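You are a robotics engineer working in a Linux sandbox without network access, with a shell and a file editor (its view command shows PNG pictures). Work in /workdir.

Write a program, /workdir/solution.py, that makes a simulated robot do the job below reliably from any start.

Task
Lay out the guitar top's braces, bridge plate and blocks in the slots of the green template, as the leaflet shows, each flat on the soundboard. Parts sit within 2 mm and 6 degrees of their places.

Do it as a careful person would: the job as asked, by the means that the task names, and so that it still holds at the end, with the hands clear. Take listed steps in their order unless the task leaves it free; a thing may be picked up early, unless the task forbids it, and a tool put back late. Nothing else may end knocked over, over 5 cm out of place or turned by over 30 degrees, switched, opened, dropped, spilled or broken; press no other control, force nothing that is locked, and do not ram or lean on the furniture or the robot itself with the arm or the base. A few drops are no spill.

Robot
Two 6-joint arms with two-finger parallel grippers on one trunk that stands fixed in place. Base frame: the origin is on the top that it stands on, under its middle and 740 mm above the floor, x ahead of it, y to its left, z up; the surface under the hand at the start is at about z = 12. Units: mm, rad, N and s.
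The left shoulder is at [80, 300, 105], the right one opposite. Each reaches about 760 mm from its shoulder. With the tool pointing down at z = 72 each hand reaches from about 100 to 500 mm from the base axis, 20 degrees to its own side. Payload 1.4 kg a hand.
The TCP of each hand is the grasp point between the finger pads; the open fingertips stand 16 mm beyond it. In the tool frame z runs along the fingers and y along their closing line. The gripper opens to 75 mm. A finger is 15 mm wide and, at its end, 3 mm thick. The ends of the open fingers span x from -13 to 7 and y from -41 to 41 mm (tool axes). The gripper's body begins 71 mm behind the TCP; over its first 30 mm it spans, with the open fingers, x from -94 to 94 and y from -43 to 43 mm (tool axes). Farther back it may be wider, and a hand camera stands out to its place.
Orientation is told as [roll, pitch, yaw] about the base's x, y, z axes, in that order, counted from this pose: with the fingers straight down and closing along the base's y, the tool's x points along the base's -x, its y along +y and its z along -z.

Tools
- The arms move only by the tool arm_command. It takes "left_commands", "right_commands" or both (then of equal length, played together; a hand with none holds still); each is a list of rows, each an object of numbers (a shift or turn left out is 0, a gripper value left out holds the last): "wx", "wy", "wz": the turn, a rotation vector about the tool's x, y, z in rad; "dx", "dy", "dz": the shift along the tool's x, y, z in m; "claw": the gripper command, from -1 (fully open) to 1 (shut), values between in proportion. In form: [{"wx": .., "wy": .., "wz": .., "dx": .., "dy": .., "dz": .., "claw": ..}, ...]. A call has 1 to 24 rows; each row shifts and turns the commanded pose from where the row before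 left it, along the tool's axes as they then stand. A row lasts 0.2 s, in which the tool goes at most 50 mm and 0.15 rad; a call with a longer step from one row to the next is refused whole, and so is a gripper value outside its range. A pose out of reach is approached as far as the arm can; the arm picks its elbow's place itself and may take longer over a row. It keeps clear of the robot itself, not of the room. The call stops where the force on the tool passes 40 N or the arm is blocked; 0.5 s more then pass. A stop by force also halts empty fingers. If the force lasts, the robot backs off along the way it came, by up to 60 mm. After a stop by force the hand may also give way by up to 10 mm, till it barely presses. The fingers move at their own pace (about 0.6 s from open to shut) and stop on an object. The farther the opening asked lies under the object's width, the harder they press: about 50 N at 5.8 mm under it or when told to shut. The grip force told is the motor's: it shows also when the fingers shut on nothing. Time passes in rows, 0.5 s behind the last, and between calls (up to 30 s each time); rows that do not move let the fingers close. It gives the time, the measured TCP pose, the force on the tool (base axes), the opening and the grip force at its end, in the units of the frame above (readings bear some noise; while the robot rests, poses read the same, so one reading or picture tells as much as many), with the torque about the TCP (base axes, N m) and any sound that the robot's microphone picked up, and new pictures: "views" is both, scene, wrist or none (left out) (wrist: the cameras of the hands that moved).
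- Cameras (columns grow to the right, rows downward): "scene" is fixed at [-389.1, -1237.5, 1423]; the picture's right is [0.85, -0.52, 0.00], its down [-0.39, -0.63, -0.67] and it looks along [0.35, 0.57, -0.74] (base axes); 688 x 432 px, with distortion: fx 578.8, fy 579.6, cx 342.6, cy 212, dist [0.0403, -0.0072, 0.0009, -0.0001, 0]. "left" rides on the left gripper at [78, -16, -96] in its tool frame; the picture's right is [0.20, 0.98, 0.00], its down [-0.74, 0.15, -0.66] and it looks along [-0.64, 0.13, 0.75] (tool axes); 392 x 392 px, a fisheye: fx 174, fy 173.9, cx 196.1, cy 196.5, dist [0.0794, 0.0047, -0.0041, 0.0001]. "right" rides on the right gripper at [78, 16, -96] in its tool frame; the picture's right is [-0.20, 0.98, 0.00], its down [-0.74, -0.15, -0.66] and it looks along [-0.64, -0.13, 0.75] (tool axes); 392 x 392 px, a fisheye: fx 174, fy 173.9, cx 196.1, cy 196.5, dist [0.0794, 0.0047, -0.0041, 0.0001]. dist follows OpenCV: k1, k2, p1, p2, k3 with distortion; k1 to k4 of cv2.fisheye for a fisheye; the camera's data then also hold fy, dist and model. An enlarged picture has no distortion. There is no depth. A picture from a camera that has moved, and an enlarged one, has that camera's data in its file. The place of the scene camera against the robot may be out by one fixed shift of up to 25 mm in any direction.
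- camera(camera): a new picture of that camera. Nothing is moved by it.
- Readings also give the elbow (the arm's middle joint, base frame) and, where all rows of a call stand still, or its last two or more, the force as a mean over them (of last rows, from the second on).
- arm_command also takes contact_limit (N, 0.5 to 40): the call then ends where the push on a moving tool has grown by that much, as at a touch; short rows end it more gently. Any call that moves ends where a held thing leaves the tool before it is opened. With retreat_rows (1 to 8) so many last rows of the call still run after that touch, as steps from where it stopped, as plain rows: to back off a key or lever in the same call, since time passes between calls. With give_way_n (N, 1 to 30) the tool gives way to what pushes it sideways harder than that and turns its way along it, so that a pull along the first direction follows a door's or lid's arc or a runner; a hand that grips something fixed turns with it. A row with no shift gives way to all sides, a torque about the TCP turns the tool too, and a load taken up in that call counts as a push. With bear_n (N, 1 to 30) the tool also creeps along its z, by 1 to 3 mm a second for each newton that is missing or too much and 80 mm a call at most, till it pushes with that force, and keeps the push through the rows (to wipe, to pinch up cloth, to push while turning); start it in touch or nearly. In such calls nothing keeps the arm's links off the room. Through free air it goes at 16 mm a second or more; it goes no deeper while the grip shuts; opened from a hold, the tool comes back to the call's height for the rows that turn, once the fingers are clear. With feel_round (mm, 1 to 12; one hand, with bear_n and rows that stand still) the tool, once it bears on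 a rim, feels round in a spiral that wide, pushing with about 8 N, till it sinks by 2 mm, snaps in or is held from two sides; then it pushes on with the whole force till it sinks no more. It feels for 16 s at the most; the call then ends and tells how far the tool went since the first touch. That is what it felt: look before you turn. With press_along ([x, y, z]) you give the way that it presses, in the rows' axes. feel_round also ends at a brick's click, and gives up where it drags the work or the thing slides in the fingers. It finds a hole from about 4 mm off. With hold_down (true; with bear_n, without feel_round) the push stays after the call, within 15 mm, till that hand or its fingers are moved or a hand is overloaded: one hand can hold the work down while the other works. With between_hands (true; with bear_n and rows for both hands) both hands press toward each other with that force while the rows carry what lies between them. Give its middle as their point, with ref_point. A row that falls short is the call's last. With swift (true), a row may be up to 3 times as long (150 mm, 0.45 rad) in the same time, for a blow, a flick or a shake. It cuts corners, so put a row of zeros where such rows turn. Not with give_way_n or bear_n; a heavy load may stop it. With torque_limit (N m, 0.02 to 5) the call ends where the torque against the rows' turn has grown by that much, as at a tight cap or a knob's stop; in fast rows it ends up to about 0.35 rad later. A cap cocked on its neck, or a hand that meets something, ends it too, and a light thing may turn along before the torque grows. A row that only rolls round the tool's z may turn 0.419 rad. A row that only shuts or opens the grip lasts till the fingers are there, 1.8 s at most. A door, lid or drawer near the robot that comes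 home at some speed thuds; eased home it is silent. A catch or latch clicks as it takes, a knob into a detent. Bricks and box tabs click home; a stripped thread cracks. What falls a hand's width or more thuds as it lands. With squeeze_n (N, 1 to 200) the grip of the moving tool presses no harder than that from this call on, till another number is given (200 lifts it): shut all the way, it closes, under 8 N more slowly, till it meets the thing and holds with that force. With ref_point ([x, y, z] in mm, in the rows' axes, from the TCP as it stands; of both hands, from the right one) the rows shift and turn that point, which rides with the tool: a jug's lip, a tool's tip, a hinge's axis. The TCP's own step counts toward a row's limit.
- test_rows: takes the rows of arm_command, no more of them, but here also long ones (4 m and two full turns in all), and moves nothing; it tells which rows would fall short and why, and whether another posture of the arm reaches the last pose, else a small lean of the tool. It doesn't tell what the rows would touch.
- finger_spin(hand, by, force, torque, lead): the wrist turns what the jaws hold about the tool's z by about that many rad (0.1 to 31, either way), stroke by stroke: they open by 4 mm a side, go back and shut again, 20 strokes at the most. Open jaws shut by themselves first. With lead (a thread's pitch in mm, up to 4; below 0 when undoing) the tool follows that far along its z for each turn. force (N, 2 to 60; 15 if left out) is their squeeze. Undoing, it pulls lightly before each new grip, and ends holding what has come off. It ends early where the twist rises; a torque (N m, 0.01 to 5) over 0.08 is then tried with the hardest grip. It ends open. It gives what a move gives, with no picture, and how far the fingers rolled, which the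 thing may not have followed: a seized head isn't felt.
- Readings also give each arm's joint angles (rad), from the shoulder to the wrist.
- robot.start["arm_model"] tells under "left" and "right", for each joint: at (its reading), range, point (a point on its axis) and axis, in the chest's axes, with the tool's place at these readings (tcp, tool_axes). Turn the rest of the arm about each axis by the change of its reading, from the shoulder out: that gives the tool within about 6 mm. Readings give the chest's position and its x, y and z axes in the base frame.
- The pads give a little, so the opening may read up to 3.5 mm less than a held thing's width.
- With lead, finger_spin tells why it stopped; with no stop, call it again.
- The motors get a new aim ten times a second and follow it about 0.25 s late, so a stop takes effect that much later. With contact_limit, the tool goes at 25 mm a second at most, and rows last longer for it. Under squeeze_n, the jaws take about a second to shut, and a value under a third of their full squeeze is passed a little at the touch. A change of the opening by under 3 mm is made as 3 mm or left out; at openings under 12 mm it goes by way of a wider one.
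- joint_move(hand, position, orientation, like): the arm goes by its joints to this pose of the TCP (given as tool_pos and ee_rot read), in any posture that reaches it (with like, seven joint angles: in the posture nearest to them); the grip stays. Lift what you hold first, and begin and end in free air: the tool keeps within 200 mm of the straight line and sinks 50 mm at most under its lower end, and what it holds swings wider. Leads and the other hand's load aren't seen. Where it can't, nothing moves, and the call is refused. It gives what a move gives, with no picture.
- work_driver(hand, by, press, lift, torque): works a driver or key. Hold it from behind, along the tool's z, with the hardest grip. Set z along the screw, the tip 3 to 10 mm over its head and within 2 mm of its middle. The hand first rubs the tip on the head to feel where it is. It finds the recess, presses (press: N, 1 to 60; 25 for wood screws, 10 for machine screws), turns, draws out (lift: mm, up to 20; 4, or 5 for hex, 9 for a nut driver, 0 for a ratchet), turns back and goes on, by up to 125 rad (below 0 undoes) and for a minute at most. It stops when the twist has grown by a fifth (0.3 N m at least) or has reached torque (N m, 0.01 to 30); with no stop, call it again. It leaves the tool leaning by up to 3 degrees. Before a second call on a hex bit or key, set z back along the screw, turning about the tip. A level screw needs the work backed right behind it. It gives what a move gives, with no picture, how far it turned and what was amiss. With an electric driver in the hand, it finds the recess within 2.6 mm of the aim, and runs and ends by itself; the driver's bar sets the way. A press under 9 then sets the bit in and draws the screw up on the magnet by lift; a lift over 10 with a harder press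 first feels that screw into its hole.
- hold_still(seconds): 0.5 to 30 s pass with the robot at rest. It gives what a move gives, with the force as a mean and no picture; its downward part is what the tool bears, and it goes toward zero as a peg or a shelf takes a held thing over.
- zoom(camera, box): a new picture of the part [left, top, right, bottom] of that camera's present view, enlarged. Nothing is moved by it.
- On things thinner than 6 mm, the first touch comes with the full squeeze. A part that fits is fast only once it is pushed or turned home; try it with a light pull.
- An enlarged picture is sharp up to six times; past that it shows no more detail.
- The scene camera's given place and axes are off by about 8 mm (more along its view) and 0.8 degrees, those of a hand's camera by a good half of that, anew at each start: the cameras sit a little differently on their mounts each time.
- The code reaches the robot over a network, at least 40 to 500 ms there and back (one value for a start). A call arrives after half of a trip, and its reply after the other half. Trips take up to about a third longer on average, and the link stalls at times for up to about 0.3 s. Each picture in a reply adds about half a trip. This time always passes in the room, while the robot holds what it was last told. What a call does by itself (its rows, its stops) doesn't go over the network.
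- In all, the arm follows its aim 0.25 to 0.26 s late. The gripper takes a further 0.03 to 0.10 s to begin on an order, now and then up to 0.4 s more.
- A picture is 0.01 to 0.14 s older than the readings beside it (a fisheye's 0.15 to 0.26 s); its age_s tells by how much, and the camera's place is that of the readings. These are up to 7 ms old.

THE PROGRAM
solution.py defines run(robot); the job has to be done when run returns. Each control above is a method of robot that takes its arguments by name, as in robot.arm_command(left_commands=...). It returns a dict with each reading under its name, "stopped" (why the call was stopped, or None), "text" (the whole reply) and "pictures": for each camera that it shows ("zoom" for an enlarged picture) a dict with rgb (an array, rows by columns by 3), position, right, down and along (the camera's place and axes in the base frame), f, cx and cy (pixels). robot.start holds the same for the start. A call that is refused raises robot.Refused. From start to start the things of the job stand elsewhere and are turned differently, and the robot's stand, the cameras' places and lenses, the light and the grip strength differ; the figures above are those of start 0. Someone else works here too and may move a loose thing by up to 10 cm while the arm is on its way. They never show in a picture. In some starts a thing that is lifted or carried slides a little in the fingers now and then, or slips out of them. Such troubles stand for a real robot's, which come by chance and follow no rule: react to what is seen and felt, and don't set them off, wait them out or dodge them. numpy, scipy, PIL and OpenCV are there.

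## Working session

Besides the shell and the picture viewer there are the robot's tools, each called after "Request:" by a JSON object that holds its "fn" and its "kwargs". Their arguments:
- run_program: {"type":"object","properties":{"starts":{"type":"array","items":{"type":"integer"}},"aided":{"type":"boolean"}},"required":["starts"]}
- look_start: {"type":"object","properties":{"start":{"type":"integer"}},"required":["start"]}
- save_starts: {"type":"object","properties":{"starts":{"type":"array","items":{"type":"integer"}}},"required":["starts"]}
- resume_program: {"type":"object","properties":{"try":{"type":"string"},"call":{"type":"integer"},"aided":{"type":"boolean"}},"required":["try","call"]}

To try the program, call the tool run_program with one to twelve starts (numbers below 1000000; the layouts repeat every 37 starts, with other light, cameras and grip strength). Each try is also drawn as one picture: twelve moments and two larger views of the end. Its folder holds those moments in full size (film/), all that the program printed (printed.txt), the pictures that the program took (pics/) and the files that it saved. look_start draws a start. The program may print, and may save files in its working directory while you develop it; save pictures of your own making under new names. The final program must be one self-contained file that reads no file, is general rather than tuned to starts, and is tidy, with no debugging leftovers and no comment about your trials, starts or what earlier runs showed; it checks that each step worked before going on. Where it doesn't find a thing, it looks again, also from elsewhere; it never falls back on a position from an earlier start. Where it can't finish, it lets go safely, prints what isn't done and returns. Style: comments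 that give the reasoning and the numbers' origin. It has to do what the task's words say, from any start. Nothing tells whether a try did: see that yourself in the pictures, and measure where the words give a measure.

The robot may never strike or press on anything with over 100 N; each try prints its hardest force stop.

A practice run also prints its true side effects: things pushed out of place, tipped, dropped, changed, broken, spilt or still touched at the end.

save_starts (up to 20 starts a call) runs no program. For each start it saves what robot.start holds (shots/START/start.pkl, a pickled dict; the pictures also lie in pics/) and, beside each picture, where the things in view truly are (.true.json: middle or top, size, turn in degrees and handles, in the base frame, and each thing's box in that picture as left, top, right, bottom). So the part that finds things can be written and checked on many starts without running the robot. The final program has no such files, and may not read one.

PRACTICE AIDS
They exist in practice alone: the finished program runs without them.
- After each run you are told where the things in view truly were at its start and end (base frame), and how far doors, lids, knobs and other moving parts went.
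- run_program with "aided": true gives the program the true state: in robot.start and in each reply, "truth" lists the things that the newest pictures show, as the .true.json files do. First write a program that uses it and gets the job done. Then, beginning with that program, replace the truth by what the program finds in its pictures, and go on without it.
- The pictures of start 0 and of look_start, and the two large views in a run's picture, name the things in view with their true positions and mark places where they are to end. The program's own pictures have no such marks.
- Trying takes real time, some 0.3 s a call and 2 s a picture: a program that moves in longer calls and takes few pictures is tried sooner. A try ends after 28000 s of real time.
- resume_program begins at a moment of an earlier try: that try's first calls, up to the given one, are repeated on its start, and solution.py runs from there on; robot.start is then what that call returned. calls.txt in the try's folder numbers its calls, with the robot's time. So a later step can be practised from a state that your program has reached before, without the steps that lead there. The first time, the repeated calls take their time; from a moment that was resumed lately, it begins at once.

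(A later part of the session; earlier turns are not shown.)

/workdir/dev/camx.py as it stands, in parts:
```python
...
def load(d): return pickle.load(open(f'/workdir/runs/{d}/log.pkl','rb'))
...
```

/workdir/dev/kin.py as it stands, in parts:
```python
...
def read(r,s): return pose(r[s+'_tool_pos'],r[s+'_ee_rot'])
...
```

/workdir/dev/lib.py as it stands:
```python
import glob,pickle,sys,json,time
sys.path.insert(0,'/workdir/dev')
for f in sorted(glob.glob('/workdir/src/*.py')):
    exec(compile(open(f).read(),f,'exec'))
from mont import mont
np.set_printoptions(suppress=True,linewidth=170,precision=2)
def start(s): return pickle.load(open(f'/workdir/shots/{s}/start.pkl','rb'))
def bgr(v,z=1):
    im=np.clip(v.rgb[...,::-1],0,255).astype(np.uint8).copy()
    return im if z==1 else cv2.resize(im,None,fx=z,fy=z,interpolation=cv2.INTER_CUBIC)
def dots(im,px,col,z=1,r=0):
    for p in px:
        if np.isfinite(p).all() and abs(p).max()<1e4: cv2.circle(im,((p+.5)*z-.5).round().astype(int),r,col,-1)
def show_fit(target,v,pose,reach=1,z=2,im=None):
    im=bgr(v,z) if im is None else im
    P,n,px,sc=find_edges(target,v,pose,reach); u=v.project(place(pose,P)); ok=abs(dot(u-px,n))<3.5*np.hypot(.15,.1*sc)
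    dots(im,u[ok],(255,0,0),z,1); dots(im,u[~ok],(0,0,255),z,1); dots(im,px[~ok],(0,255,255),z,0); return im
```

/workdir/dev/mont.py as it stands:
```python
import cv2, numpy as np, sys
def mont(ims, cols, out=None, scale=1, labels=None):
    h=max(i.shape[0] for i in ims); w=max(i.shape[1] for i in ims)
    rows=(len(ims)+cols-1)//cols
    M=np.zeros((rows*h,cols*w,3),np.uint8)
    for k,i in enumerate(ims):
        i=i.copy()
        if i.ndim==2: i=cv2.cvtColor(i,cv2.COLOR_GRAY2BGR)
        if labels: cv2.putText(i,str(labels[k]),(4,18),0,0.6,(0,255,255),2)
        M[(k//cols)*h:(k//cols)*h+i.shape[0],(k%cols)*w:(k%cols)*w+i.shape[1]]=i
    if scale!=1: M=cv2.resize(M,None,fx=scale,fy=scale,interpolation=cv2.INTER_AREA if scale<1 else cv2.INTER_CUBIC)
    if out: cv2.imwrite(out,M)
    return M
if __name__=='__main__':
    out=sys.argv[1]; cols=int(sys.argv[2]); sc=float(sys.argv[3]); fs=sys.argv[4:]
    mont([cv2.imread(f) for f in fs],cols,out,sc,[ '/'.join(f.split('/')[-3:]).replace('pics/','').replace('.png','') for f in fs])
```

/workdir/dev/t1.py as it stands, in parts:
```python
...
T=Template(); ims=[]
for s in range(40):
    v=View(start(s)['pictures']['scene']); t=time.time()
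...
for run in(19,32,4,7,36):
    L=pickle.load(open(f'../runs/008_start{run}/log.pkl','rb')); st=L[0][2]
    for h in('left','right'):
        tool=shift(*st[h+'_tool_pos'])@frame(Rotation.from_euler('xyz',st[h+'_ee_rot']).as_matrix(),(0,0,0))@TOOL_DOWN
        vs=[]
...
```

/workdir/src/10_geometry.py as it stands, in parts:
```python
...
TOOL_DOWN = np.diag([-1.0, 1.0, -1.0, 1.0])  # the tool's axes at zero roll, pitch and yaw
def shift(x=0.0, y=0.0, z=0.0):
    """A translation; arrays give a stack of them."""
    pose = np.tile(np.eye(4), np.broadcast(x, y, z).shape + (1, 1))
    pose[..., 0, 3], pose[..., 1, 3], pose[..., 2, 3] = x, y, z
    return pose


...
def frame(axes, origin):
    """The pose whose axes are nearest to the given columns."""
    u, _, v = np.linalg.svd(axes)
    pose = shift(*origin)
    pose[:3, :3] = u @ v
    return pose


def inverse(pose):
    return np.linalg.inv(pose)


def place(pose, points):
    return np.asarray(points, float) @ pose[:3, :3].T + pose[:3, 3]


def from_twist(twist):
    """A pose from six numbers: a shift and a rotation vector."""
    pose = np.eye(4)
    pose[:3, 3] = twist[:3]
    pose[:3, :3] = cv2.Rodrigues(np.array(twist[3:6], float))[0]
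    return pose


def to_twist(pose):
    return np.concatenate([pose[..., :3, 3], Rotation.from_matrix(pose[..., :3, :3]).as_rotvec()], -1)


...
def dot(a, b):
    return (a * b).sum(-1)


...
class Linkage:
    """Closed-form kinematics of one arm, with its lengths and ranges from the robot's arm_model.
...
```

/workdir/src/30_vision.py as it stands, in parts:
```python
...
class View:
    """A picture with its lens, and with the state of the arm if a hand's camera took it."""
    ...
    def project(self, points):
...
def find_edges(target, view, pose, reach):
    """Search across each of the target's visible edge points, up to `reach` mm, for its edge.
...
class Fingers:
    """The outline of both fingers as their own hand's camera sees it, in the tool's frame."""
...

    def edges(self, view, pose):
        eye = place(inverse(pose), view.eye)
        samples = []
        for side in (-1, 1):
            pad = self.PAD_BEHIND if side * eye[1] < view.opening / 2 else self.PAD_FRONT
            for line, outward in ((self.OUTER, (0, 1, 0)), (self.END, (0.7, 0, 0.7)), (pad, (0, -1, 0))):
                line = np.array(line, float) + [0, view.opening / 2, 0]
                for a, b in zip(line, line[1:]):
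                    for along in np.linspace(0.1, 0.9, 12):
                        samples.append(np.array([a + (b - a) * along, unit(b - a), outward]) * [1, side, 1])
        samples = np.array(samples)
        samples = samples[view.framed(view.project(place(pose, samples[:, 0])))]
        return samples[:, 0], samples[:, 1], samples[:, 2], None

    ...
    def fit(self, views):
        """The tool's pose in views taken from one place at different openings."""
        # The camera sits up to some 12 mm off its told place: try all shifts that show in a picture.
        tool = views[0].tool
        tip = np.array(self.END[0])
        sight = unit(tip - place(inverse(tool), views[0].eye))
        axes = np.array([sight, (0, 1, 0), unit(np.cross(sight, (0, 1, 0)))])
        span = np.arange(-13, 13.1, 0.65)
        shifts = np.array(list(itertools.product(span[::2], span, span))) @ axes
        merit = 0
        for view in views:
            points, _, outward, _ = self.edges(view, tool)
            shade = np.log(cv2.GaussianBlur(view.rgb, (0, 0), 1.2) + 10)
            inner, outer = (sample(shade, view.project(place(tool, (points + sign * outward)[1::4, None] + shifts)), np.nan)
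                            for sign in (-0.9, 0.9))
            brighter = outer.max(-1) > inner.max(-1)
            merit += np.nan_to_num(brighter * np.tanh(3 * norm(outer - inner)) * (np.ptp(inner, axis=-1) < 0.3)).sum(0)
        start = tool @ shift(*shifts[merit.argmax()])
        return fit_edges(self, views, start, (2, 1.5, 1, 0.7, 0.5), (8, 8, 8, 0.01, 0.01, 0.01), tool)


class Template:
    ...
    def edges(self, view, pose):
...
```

View /workdir/view/a.png

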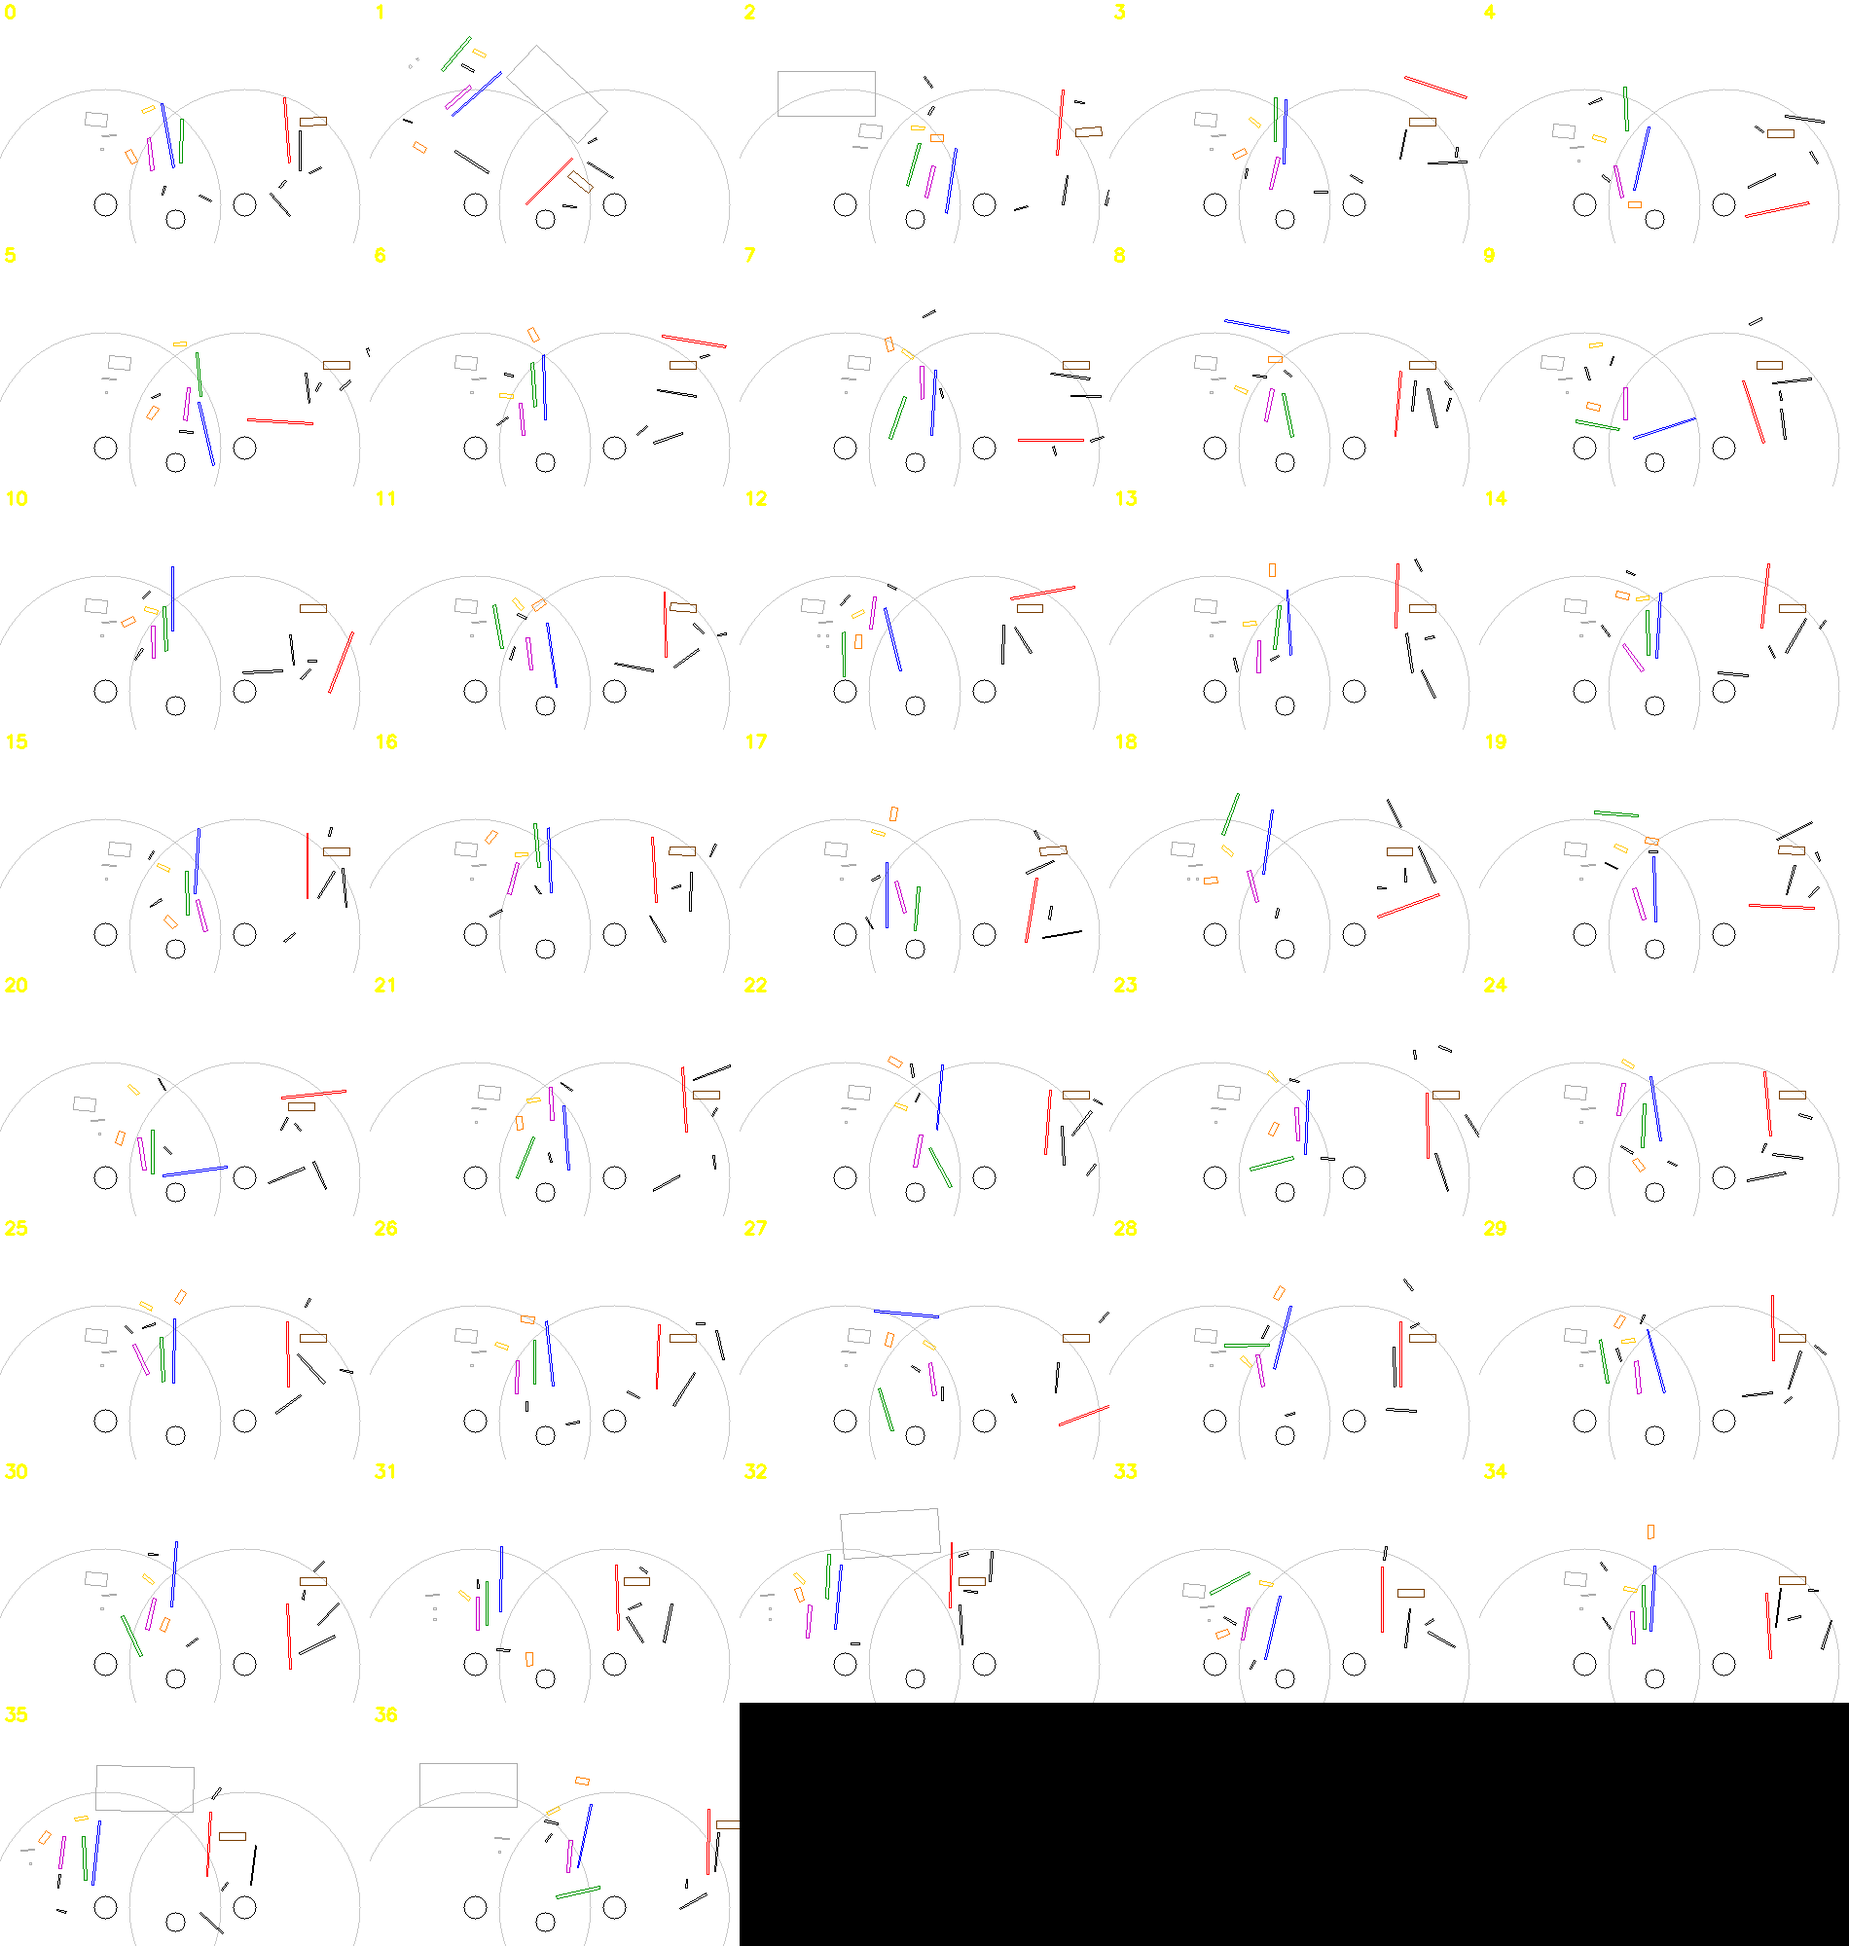

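```bash
cd /workdir; python - <<'E'
import re
p='src/30_vision.py'; s=open(p).read()
s=s.replace("""        span = np.arange(-13, 13.1, 0.65)
        shifts = np.array(list(itertools.product(span[::2], span, span))) @ axes""","""        span = np.arange(-13, 13.1, 0.8125)
        shifts = np.array(list(itertools.product(span[::2], span, span))) @ axes""")
open(p,'w').write(s)
p='dev/t1.py'; s=open(p).read()
s=s.replace("for s in range(40):","for s in range(0):")
open(p,'w').write(s)
E
cd dev; python t1.py
```

```text
19 left 0.91 1.43 [ 3.31 -0.98 -1.14  0.19 -0.57  0.18] 0.6
     [-0.12  0.02 -0.01  0.07 -0.38 -0.03  0.01 -0.06 -0.39]
19 right 0.87 1.5 [ 3.94 -2.64 -5.49  0.49 -0.81  0.32] 0.5
     [-0.38 -0.02  0.01 -0.03 -0.35 -0.02  0.11 -0.02  0.07]
32 left 0.83 1.8 [-4.43  2.08  3.94 -0.21 -0.51 -0.35] 0.5
     [-0.14  0.05 -0.16  0.02 -0.37 -0.03  0.3   0.02 -0.36]
32 right 0.91 1.41 [-0.94  0.58  4.41 -0.13 -0.59 -0.21] 0.5
     [-0.35 -0.03  0.01 -0.07 -0.26 -0.1   0.02 -0.02  0.05]
4 left 0.89 1.48 [ 0.79 -3.28 -0.57 -0.28 -0.56 -0.36] 0.5
     [-0.11  0.07 -0.03  0.04 -0.4  -0.04  0.01  0.01 -0.21]
4 right 0.92 1.34 [-2.46 -3.23  2.25  0.74 -0.6  -0.05] 0.6
     [-0.29  0.11 -0.26 -0.61 -0.27 -0.14 -0.18 -0.33 -0.4 ]
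     [-0.39 -0.04  0.03 -0.04 -0.29 -0.09  0.07 -0.03  0.07]
7 left 0.88 1.52 [ 0.97  0.98 -4.29 -0.75 -1.32 -0.45] 0.5
     [-0.05  0.1  -0.09  0.04 -0.37  0.03 -0.12 -0.12 -0.27]
7 right 0.9 1.54 [-1.54  3.37  1.14 -0.85 -0.26 -0.06] 0.5
     [-0.43 -0.16 -0.19 -0.31 -0.55 -0.2  -0.07 -0.25 -0.46]
     [-0.35 -0.06 -0.01 -0.02 -0.27 -0.17 -0.02  0.    0.08]
36 left 0.9 1.46 [ 2.72  2.01 -9.71  0.12 -0.8  -0.02] 0.6
     [-0.1   0.08 -0.05  0.07 -0.39 -0.01 -0.08 -0.01 -0.18]
36 right 0.93 1.41 [ 0.68 -4.73  3.23  0.31 -0.3   0.57] 0.5
     [-0.31  0.03  0.04 -0.1  -0.35  0.03  0.09 -0.05 -0.01]
```

View /workdir/view/a.png

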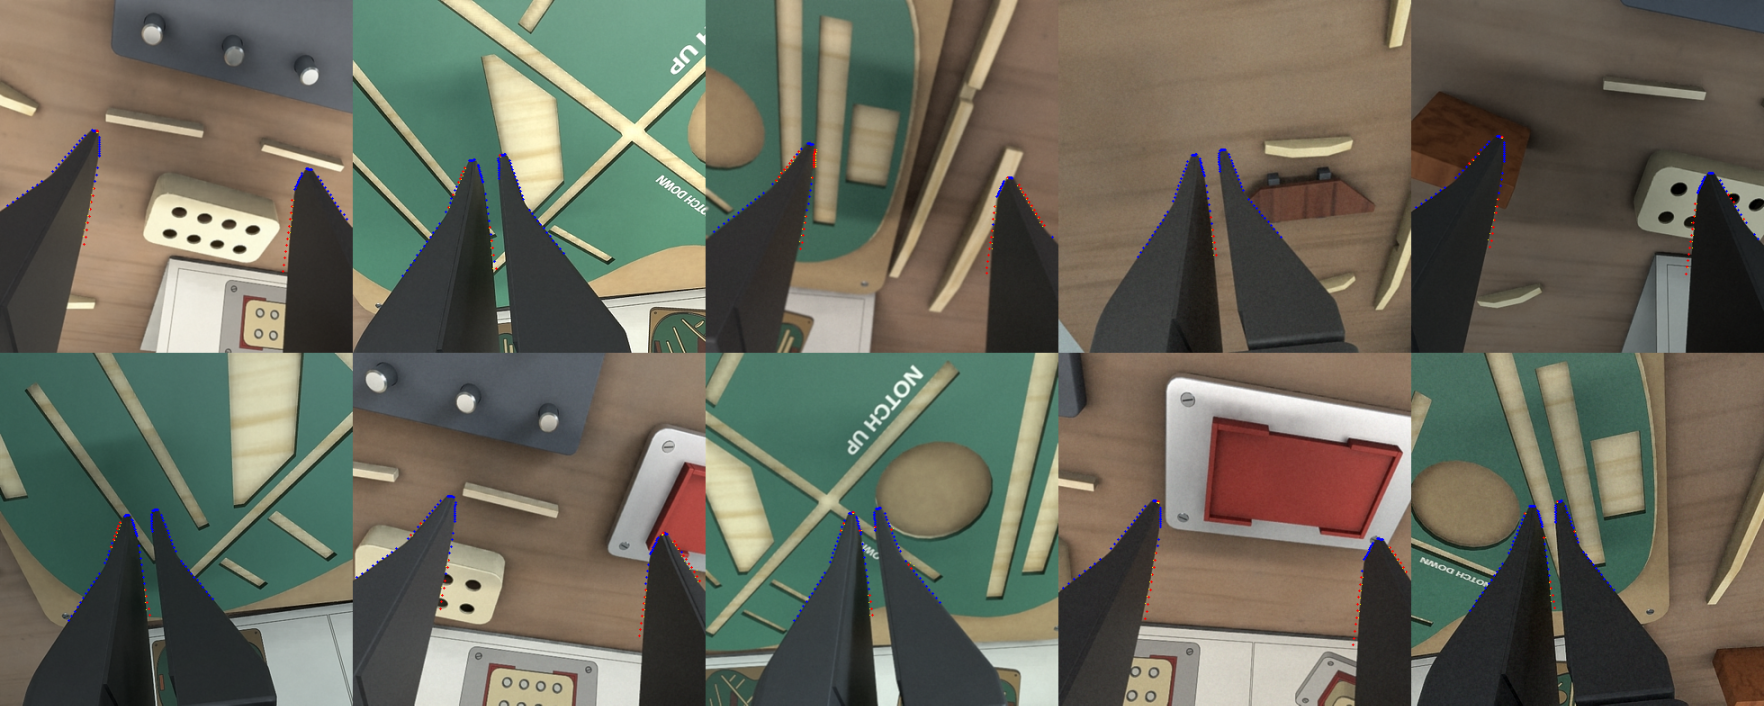

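```bash
cd /workdir/dev; python mont.py ../view/a.png 2 1 ../runs/008_start19/pics/00{3,4,8,9}_zoom.png
```

```text
(no output)
```

View /workdir/view/a.png

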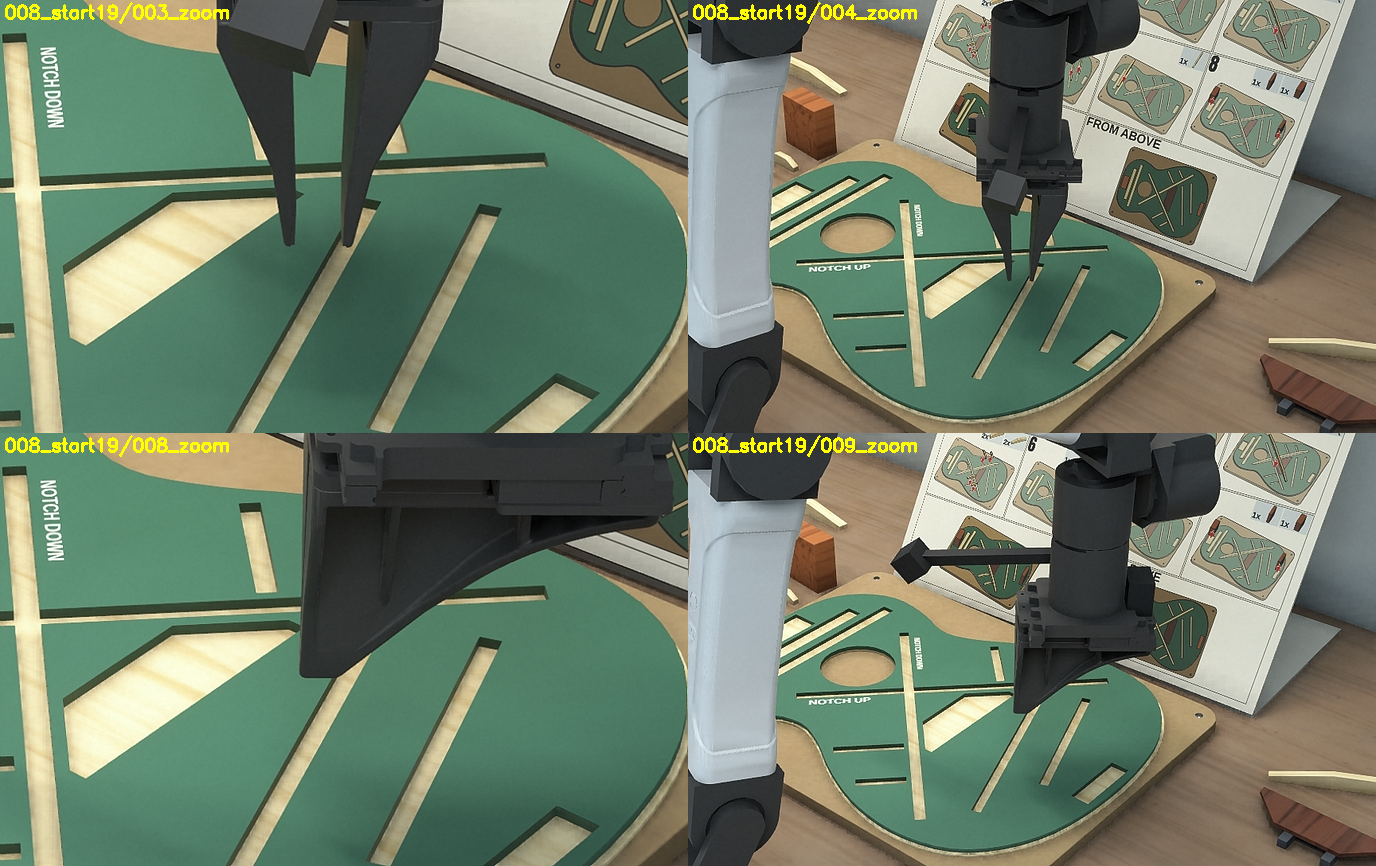

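```bash
cd /workdir/dev; cat > t2.py <<'E'
from lib import *
class A: pass
H=[]
for run in(19,32,4,7,36,1):
    L=pickle.load(open(f'../runs/008_start{run}/log.pkl','rb')); st=L[0][2]
    for h in('left','right'):
        tool=shift(*st[h+'_tool_pos'])@frame(Rotation.from_euler('xyz',st[h+'_ee_rot']).as_matrix(),(0,0,0))@TOOL_DOWN
        vs=[]
        for a,b,r in L:
            if a=='fingz' and b[0]==h:
                arm=A(); arm.side=h; arm.q=None; arm.opening=b[1][h+'_width']; arm.tool_at=lambda q:np.eye(4); arm.mount=inverse(tool)@View(st['pictures'][h]).pose
                vs.append(View(r['pictures']['zoom'],arm))
        if vs: H.append(vs); print([v.opening for v in vs])
F=Fingers()
def setp(p):
    F.OUTER=[(7,p[0],13.5),(7,p[1],-14),(7,p[2],-34)]
    F.END=[(6.5,.6,p[3]),(6.5,2.4,p[3])]
    F.PAD_BEHIND=[(4,p[4],16),(-5,p[5],16),(-15,p[6],6)]
    F.PAD_FRONT=[(7,p[7],14),(7,p[8],0)]
p=np.array([3.3,8,16.2,15.5,0,0,0.3,0,.2])
for it in range(3):
    setp(p); fits=[F.fit(vs) for vs in H]
    print(p); print(np.array([[f.share,f.error,*to_twist(f.pose)*[1,1,1,57,57,57]] for f in fits]).T)
    data=[[find_edges(F,v,f.pose,1.2) for v in vs] for vs,f in zip(H,fits)]
    def res(x):
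        setp(x[:9]); out=[]
        for k,(vs,f,d) in enumerate(zip(H,fits,data)):
            t=x[9+7*k:16+7*k]; P=from_twist(t); out.append(t/[4,4,4,.005,.005,.005,.3]*3)
            for v,(pts,n,px,sc) in zip(vs,d):
                q=F.edges(v,f.pose)[0]
                if len(q)!=len(pts): q=pts
                out.append(np.nan_to_num((dot(v.project(place(P,q))-px,n)+t[6])/(.1*sc)))
        return np.concatenate(out)
    x=np.r_[p,np.concatenate([np.r_[to_twist(f.pose),0] for f in fits])]
    if it<2: p=least_squares(res,x,loss='soft_l1',f_scale=2,max_nfev=8,x_scale='jac').x[:9]
print(np.mean([to_twist(f.pose) for f in fits],0)*[1,1,1,57,57,57])
E
time python t2.py
```

```text
[75.0, 38.0, 8.1]
[75.0, 38.0, 8.1]
[74.8, 37.6, 7.4]
[75.0, 38.0, 8.0]
[75.0, 38.1, 8.1]
[75.0, 38.1, 8.1]
[74.9, 37.8, 7.6]
[74.5, 37.4, 7.2]
[75.1, 38.1, 8.2]
[74.8, 37.7, 7.5]
[74.5, 37.4, 7.0]
[74.9, 37.8, 8.2]
[ 3.3  8.  16.2 15.5  0.   0.   0.3  0.   0.2]
[[ 0.98  0.96  0.89  0.97  0.96  0.96  0.97  0.96  0.95  0.98  0.99  0.97]
 [ 1.01  1.11  1.48  1.07  1.16  1.06  1.11  1.21  1.07  1.06  1.09  1.03]
 [ 3.28  3.91 -4.58 -0.97  0.74 -2.49  0.76 -1.61  2.66  0.65  9.68 -0.51]
 [-0.97 -2.65  2.13  0.57 -3.27 -3.24  1.01  3.37  2.02 -4.73 -1.8  -2.56]
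 [-1.08 -5.42  4.15  4.46 -0.53  2.27 -4.02  1.2  -9.67  3.3  -6.6   0.87]
 [ 0.16  0.54 -0.31 -0.14 -0.3   0.77 -0.75 -0.84  0.11  0.32 -0.45  0.67]
 [-0.46 -0.71 -0.46 -0.5  -0.46 -0.53 -1.29 -0.16 -0.76 -0.25 -0.41 -0.23]
 [ 0.15  0.43 -0.45 -0.25 -0.39  0.   -0.32 -0.07 -0.    0.57 -0.12  0.44]]
[ 3.12  8.06 16.55 15.82 -0.03 -0.05  0.08 -0.25 -0.24]
[[  0.99   0.98   0.91   0.97   0.97   0.98   0.98   0.97   0.98   0.98   0.98   1.  ]
 [  0.86   1.03   1.36   0.94   0.97   0.9    0.99   0.99   0.89   1.01   0.98   0.84]
 [  3.38   3.98  -4.39  -0.89   0.83  -2.38   0.9   -1.51   2.77   0.79   9.76  -0.43]
 [ -1.05  -2.56   2.01   0.65  -3.35  -3.13   0.91   3.42   1.93  -4.61  -1.88  -2.47]
 [ -1.48  -5.79   3.56   4.07  -0.89   1.87  -4.48   0.84 -10.06   2.83  -6.97   0.5 ]
 [  0.19   0.5   -0.2   -0.14  -0.3    0.74  -0.73  -0.86   0.16   0.26  -0.45   0.63]
 [ -0.26  -0.52  -0.26  -0.31  -0.26  -0.31  -1.13   0.06  -0.56  -0.04  -0.25  -0.04]
 [ -0.01   0.6   -0.52  -0.08  -0.55   0.18  -0.46   0.06  -0.19   0.74  -0.24   0.59]]
[ 3.05  8.09 16.76 16.14  0.01  0.06  0.23 -0.13 -0.12]
[[  0.99   0.96   0.92   0.98   0.97   0.99   0.97   0.96   0.97   0.98   0.99   1.  ]
 [  0.8    0.93   1.26   0.85   0.94   0.83   0.91   0.95   0.88   0.95   0.84   0.8 ]
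 [  3.23   3.83  -4.58  -1.03   0.64  -2.56   0.67  -1.71   2.58   0.62   9.55  -0.61]
 [ -1.04  -2.57   2.03   0.64  -3.35  -3.14   0.94   3.4    1.95  -4.64  -1.86  -2.48]
 [ -1.64  -5.93   3.44   3.88  -1.03   1.71  -4.5    0.71 -10.19   2.73  -7.     0.34]
 [  0.23   0.45  -0.16  -0.2   -0.27   0.7   -0.69  -0.9    0.21   0.19  -0.42   0.59]
 [ -0.25  -0.53  -0.27  -0.28  -0.25  -0.3   -1.14   0.05  -0.58  -0.04  -0.27  -0.04]
 [  0.04   0.53  -0.46  -0.15  -0.5    0.17  -0.35   0.04  -0.12   0.62  -0.15   0.54]]
[ 0.89 -0.84 -1.46 -0.02 -0.33  0.02]
real	1m15.062s
user	1m16.026s
sys	0m1.251s
```

```bash
cd /workdir; python - <<'E'
p='src/30_vision.py'; s=open(p).read()
a=s.index("    OUTER = "); b=s.index("    def edges(self, view, pose):\n        eye")
s=s[:a]+'''    OUTER = [(7, 3.05, 13.5), (7, 8.1, -14), (7, 16.75, -34)]
    END = [(6.5, 0.6, 16), (6.5, 2.4, 16)]
    PAD_BEHIND = [(4, 0, 16), (-5, 0, 16), (-15, 0.2, 6)]  # the outline where the pad faces the camera
    PAD_FRONT = [(7, -0.1, 14), (7, -0.1, 0)]

'''+s[b:]
open(p,'w').write(s)
E
cd dev; cat > t3.py <<'E'
from lib import *
ims=[]
for run in(19,32,4,7,36,1):
    L=pickle.load(open(f'../runs/008_start{run}/log.pkl','rb')); st=L[0][2]
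    V=[View(r['pictures'][b[0]]) for a,b,r in L if a=='survey']
    ims+=[bgr(V[min(i,len(V)-1)]) for i in (1,3,5,7,10)]
mont(ims,5,'../view/a.png',.85)
k=Linkage(st['arm_model']['left'],frame(np.transpose(st['chest axes']),st['chest position'])); print(k.low,k.high,k.shoulder[:3,3])
for s in range(37):
    st=start(s); print(s,st['left_tool_pos'],st['right_tool_pos'],st['right_ee_rot'] if abs(st['right_ee_rot'][2])>.1 else '',end='\n' if s%3==2 else ' | ')
E
python t3.py
```

```text
[-3.02 -1.54 -0.21 -1.3  -1.54 -2.06] [2.58 2.06 2.81 1.78 1.54 2.06] [ 20.    0.  105.1]
0 [399.4, 296.5, 118.7] [399.4, -296.5, 130.7]  | 1 [399.4, 296.1, 119.7] [308.9, -296.8, 180.9]  | 2 [399.5, 296.1, 131.7] [399.2, -297.2, 130.6] 
3 [399.6, 296.2, 129.8] [399.4, -296.8, 130.7]  | 4 [400.1, 296.7, 110.6] [399.8, -297.3, 130.8]  | 5 [399.6, 297.2, 130.4] [86.9, -642.4, 131.0] 
6 [399.3, 297.3, 133.6] [141.8, -542.4, 130.5]  | 7 [400.0, 296.4, 121.0] [399.6, -297.4, 130.6]  | 8 [399.8, 296.4, 130.1] [399.4, -296.3, 130.5] 
9 [399.2, 296.3, 127.2] [399.4, -296.8, 130.5]  | 10 [399.6, 296.7, 133.7] [397.6, -296.6, 131.8]  | 11 [399.5, 296.7, 130.1] [399.4, -296.8, 130.7] 
12 [399.1, 296.5, 132.3] [399.4, -297.0, 130.4]  | 13 [399.7, 296.2, 130.2] [399.4, -297.0, 130.7]  | 14 [400.0, 296.7, 117.8] [397.4, -297.0, 131.7] 
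15 [399.7, 296.4, 130.1] [399.4, -296.4, 130.4]  | 16 [399.5, 296.3, 129.9] [399.0, -296.7, 130.4]  | 17 [399.0, 297.1, 130.4] [399.7, -296.7, 130.7] 
18 [399.4, 296.6, 130.2] [262.3, -469.7, 130.8]  | 19 [399.6, 296.0, 129.7] [399.5, -296.7, 130.8]  | 20 [399.2, 297.3, 129.9] [214.1, -509.8, 130.4] 
21 [399.4, 296.5, 131.1] [399.5, -296.8, 130.6]  | 22 [399.5, 296.4, 130.6] [399.6, -297.2, 130.4]  | 23 [399.8, 296.9, 116.6] [399.3, -297.1, 130.8] 
24 [399.3, 296.5, 130.0] [399.5, -297.1, 130.4]  | 25 [399.1, 296.4, 130.3] [399.6, -296.5, 130.5]  | 26 [399.4, 297.1, 130.6] [183.9, -526.6, 131.2] 
27 [399.7, 296.6, 124.7] [399.3, -296.9, 130.5]  | 28 [399.6, 296.5, 130.4] [224.9, -503.0, 130.9]  | 29 [399.5, 296.8, 123.2] [399.6, -296.6, 130.5] 
30 [399.2, 296.5, 130.4] [399.5, -296.9, 130.4]  | 31 [399.6, 296.4, 129.9] [399.7, -297.1, 130.7]  | 32 [399.7, 296.3, 130.5] [399.2, -296.8, 130.7] 
33 [399.2, 296.5, 130.0] [399.0, -296.3, 130.9]  | 34 [399.3, 296.4, 118.1] [399.4, -297.0, 130.7]  | 35 [397.2, 296.6, 131.5] [399.5, -296.8, 130.7] 
36 [399.5, 296.5, 133.1] [399.3, -297.3, 130.7]  | 
```

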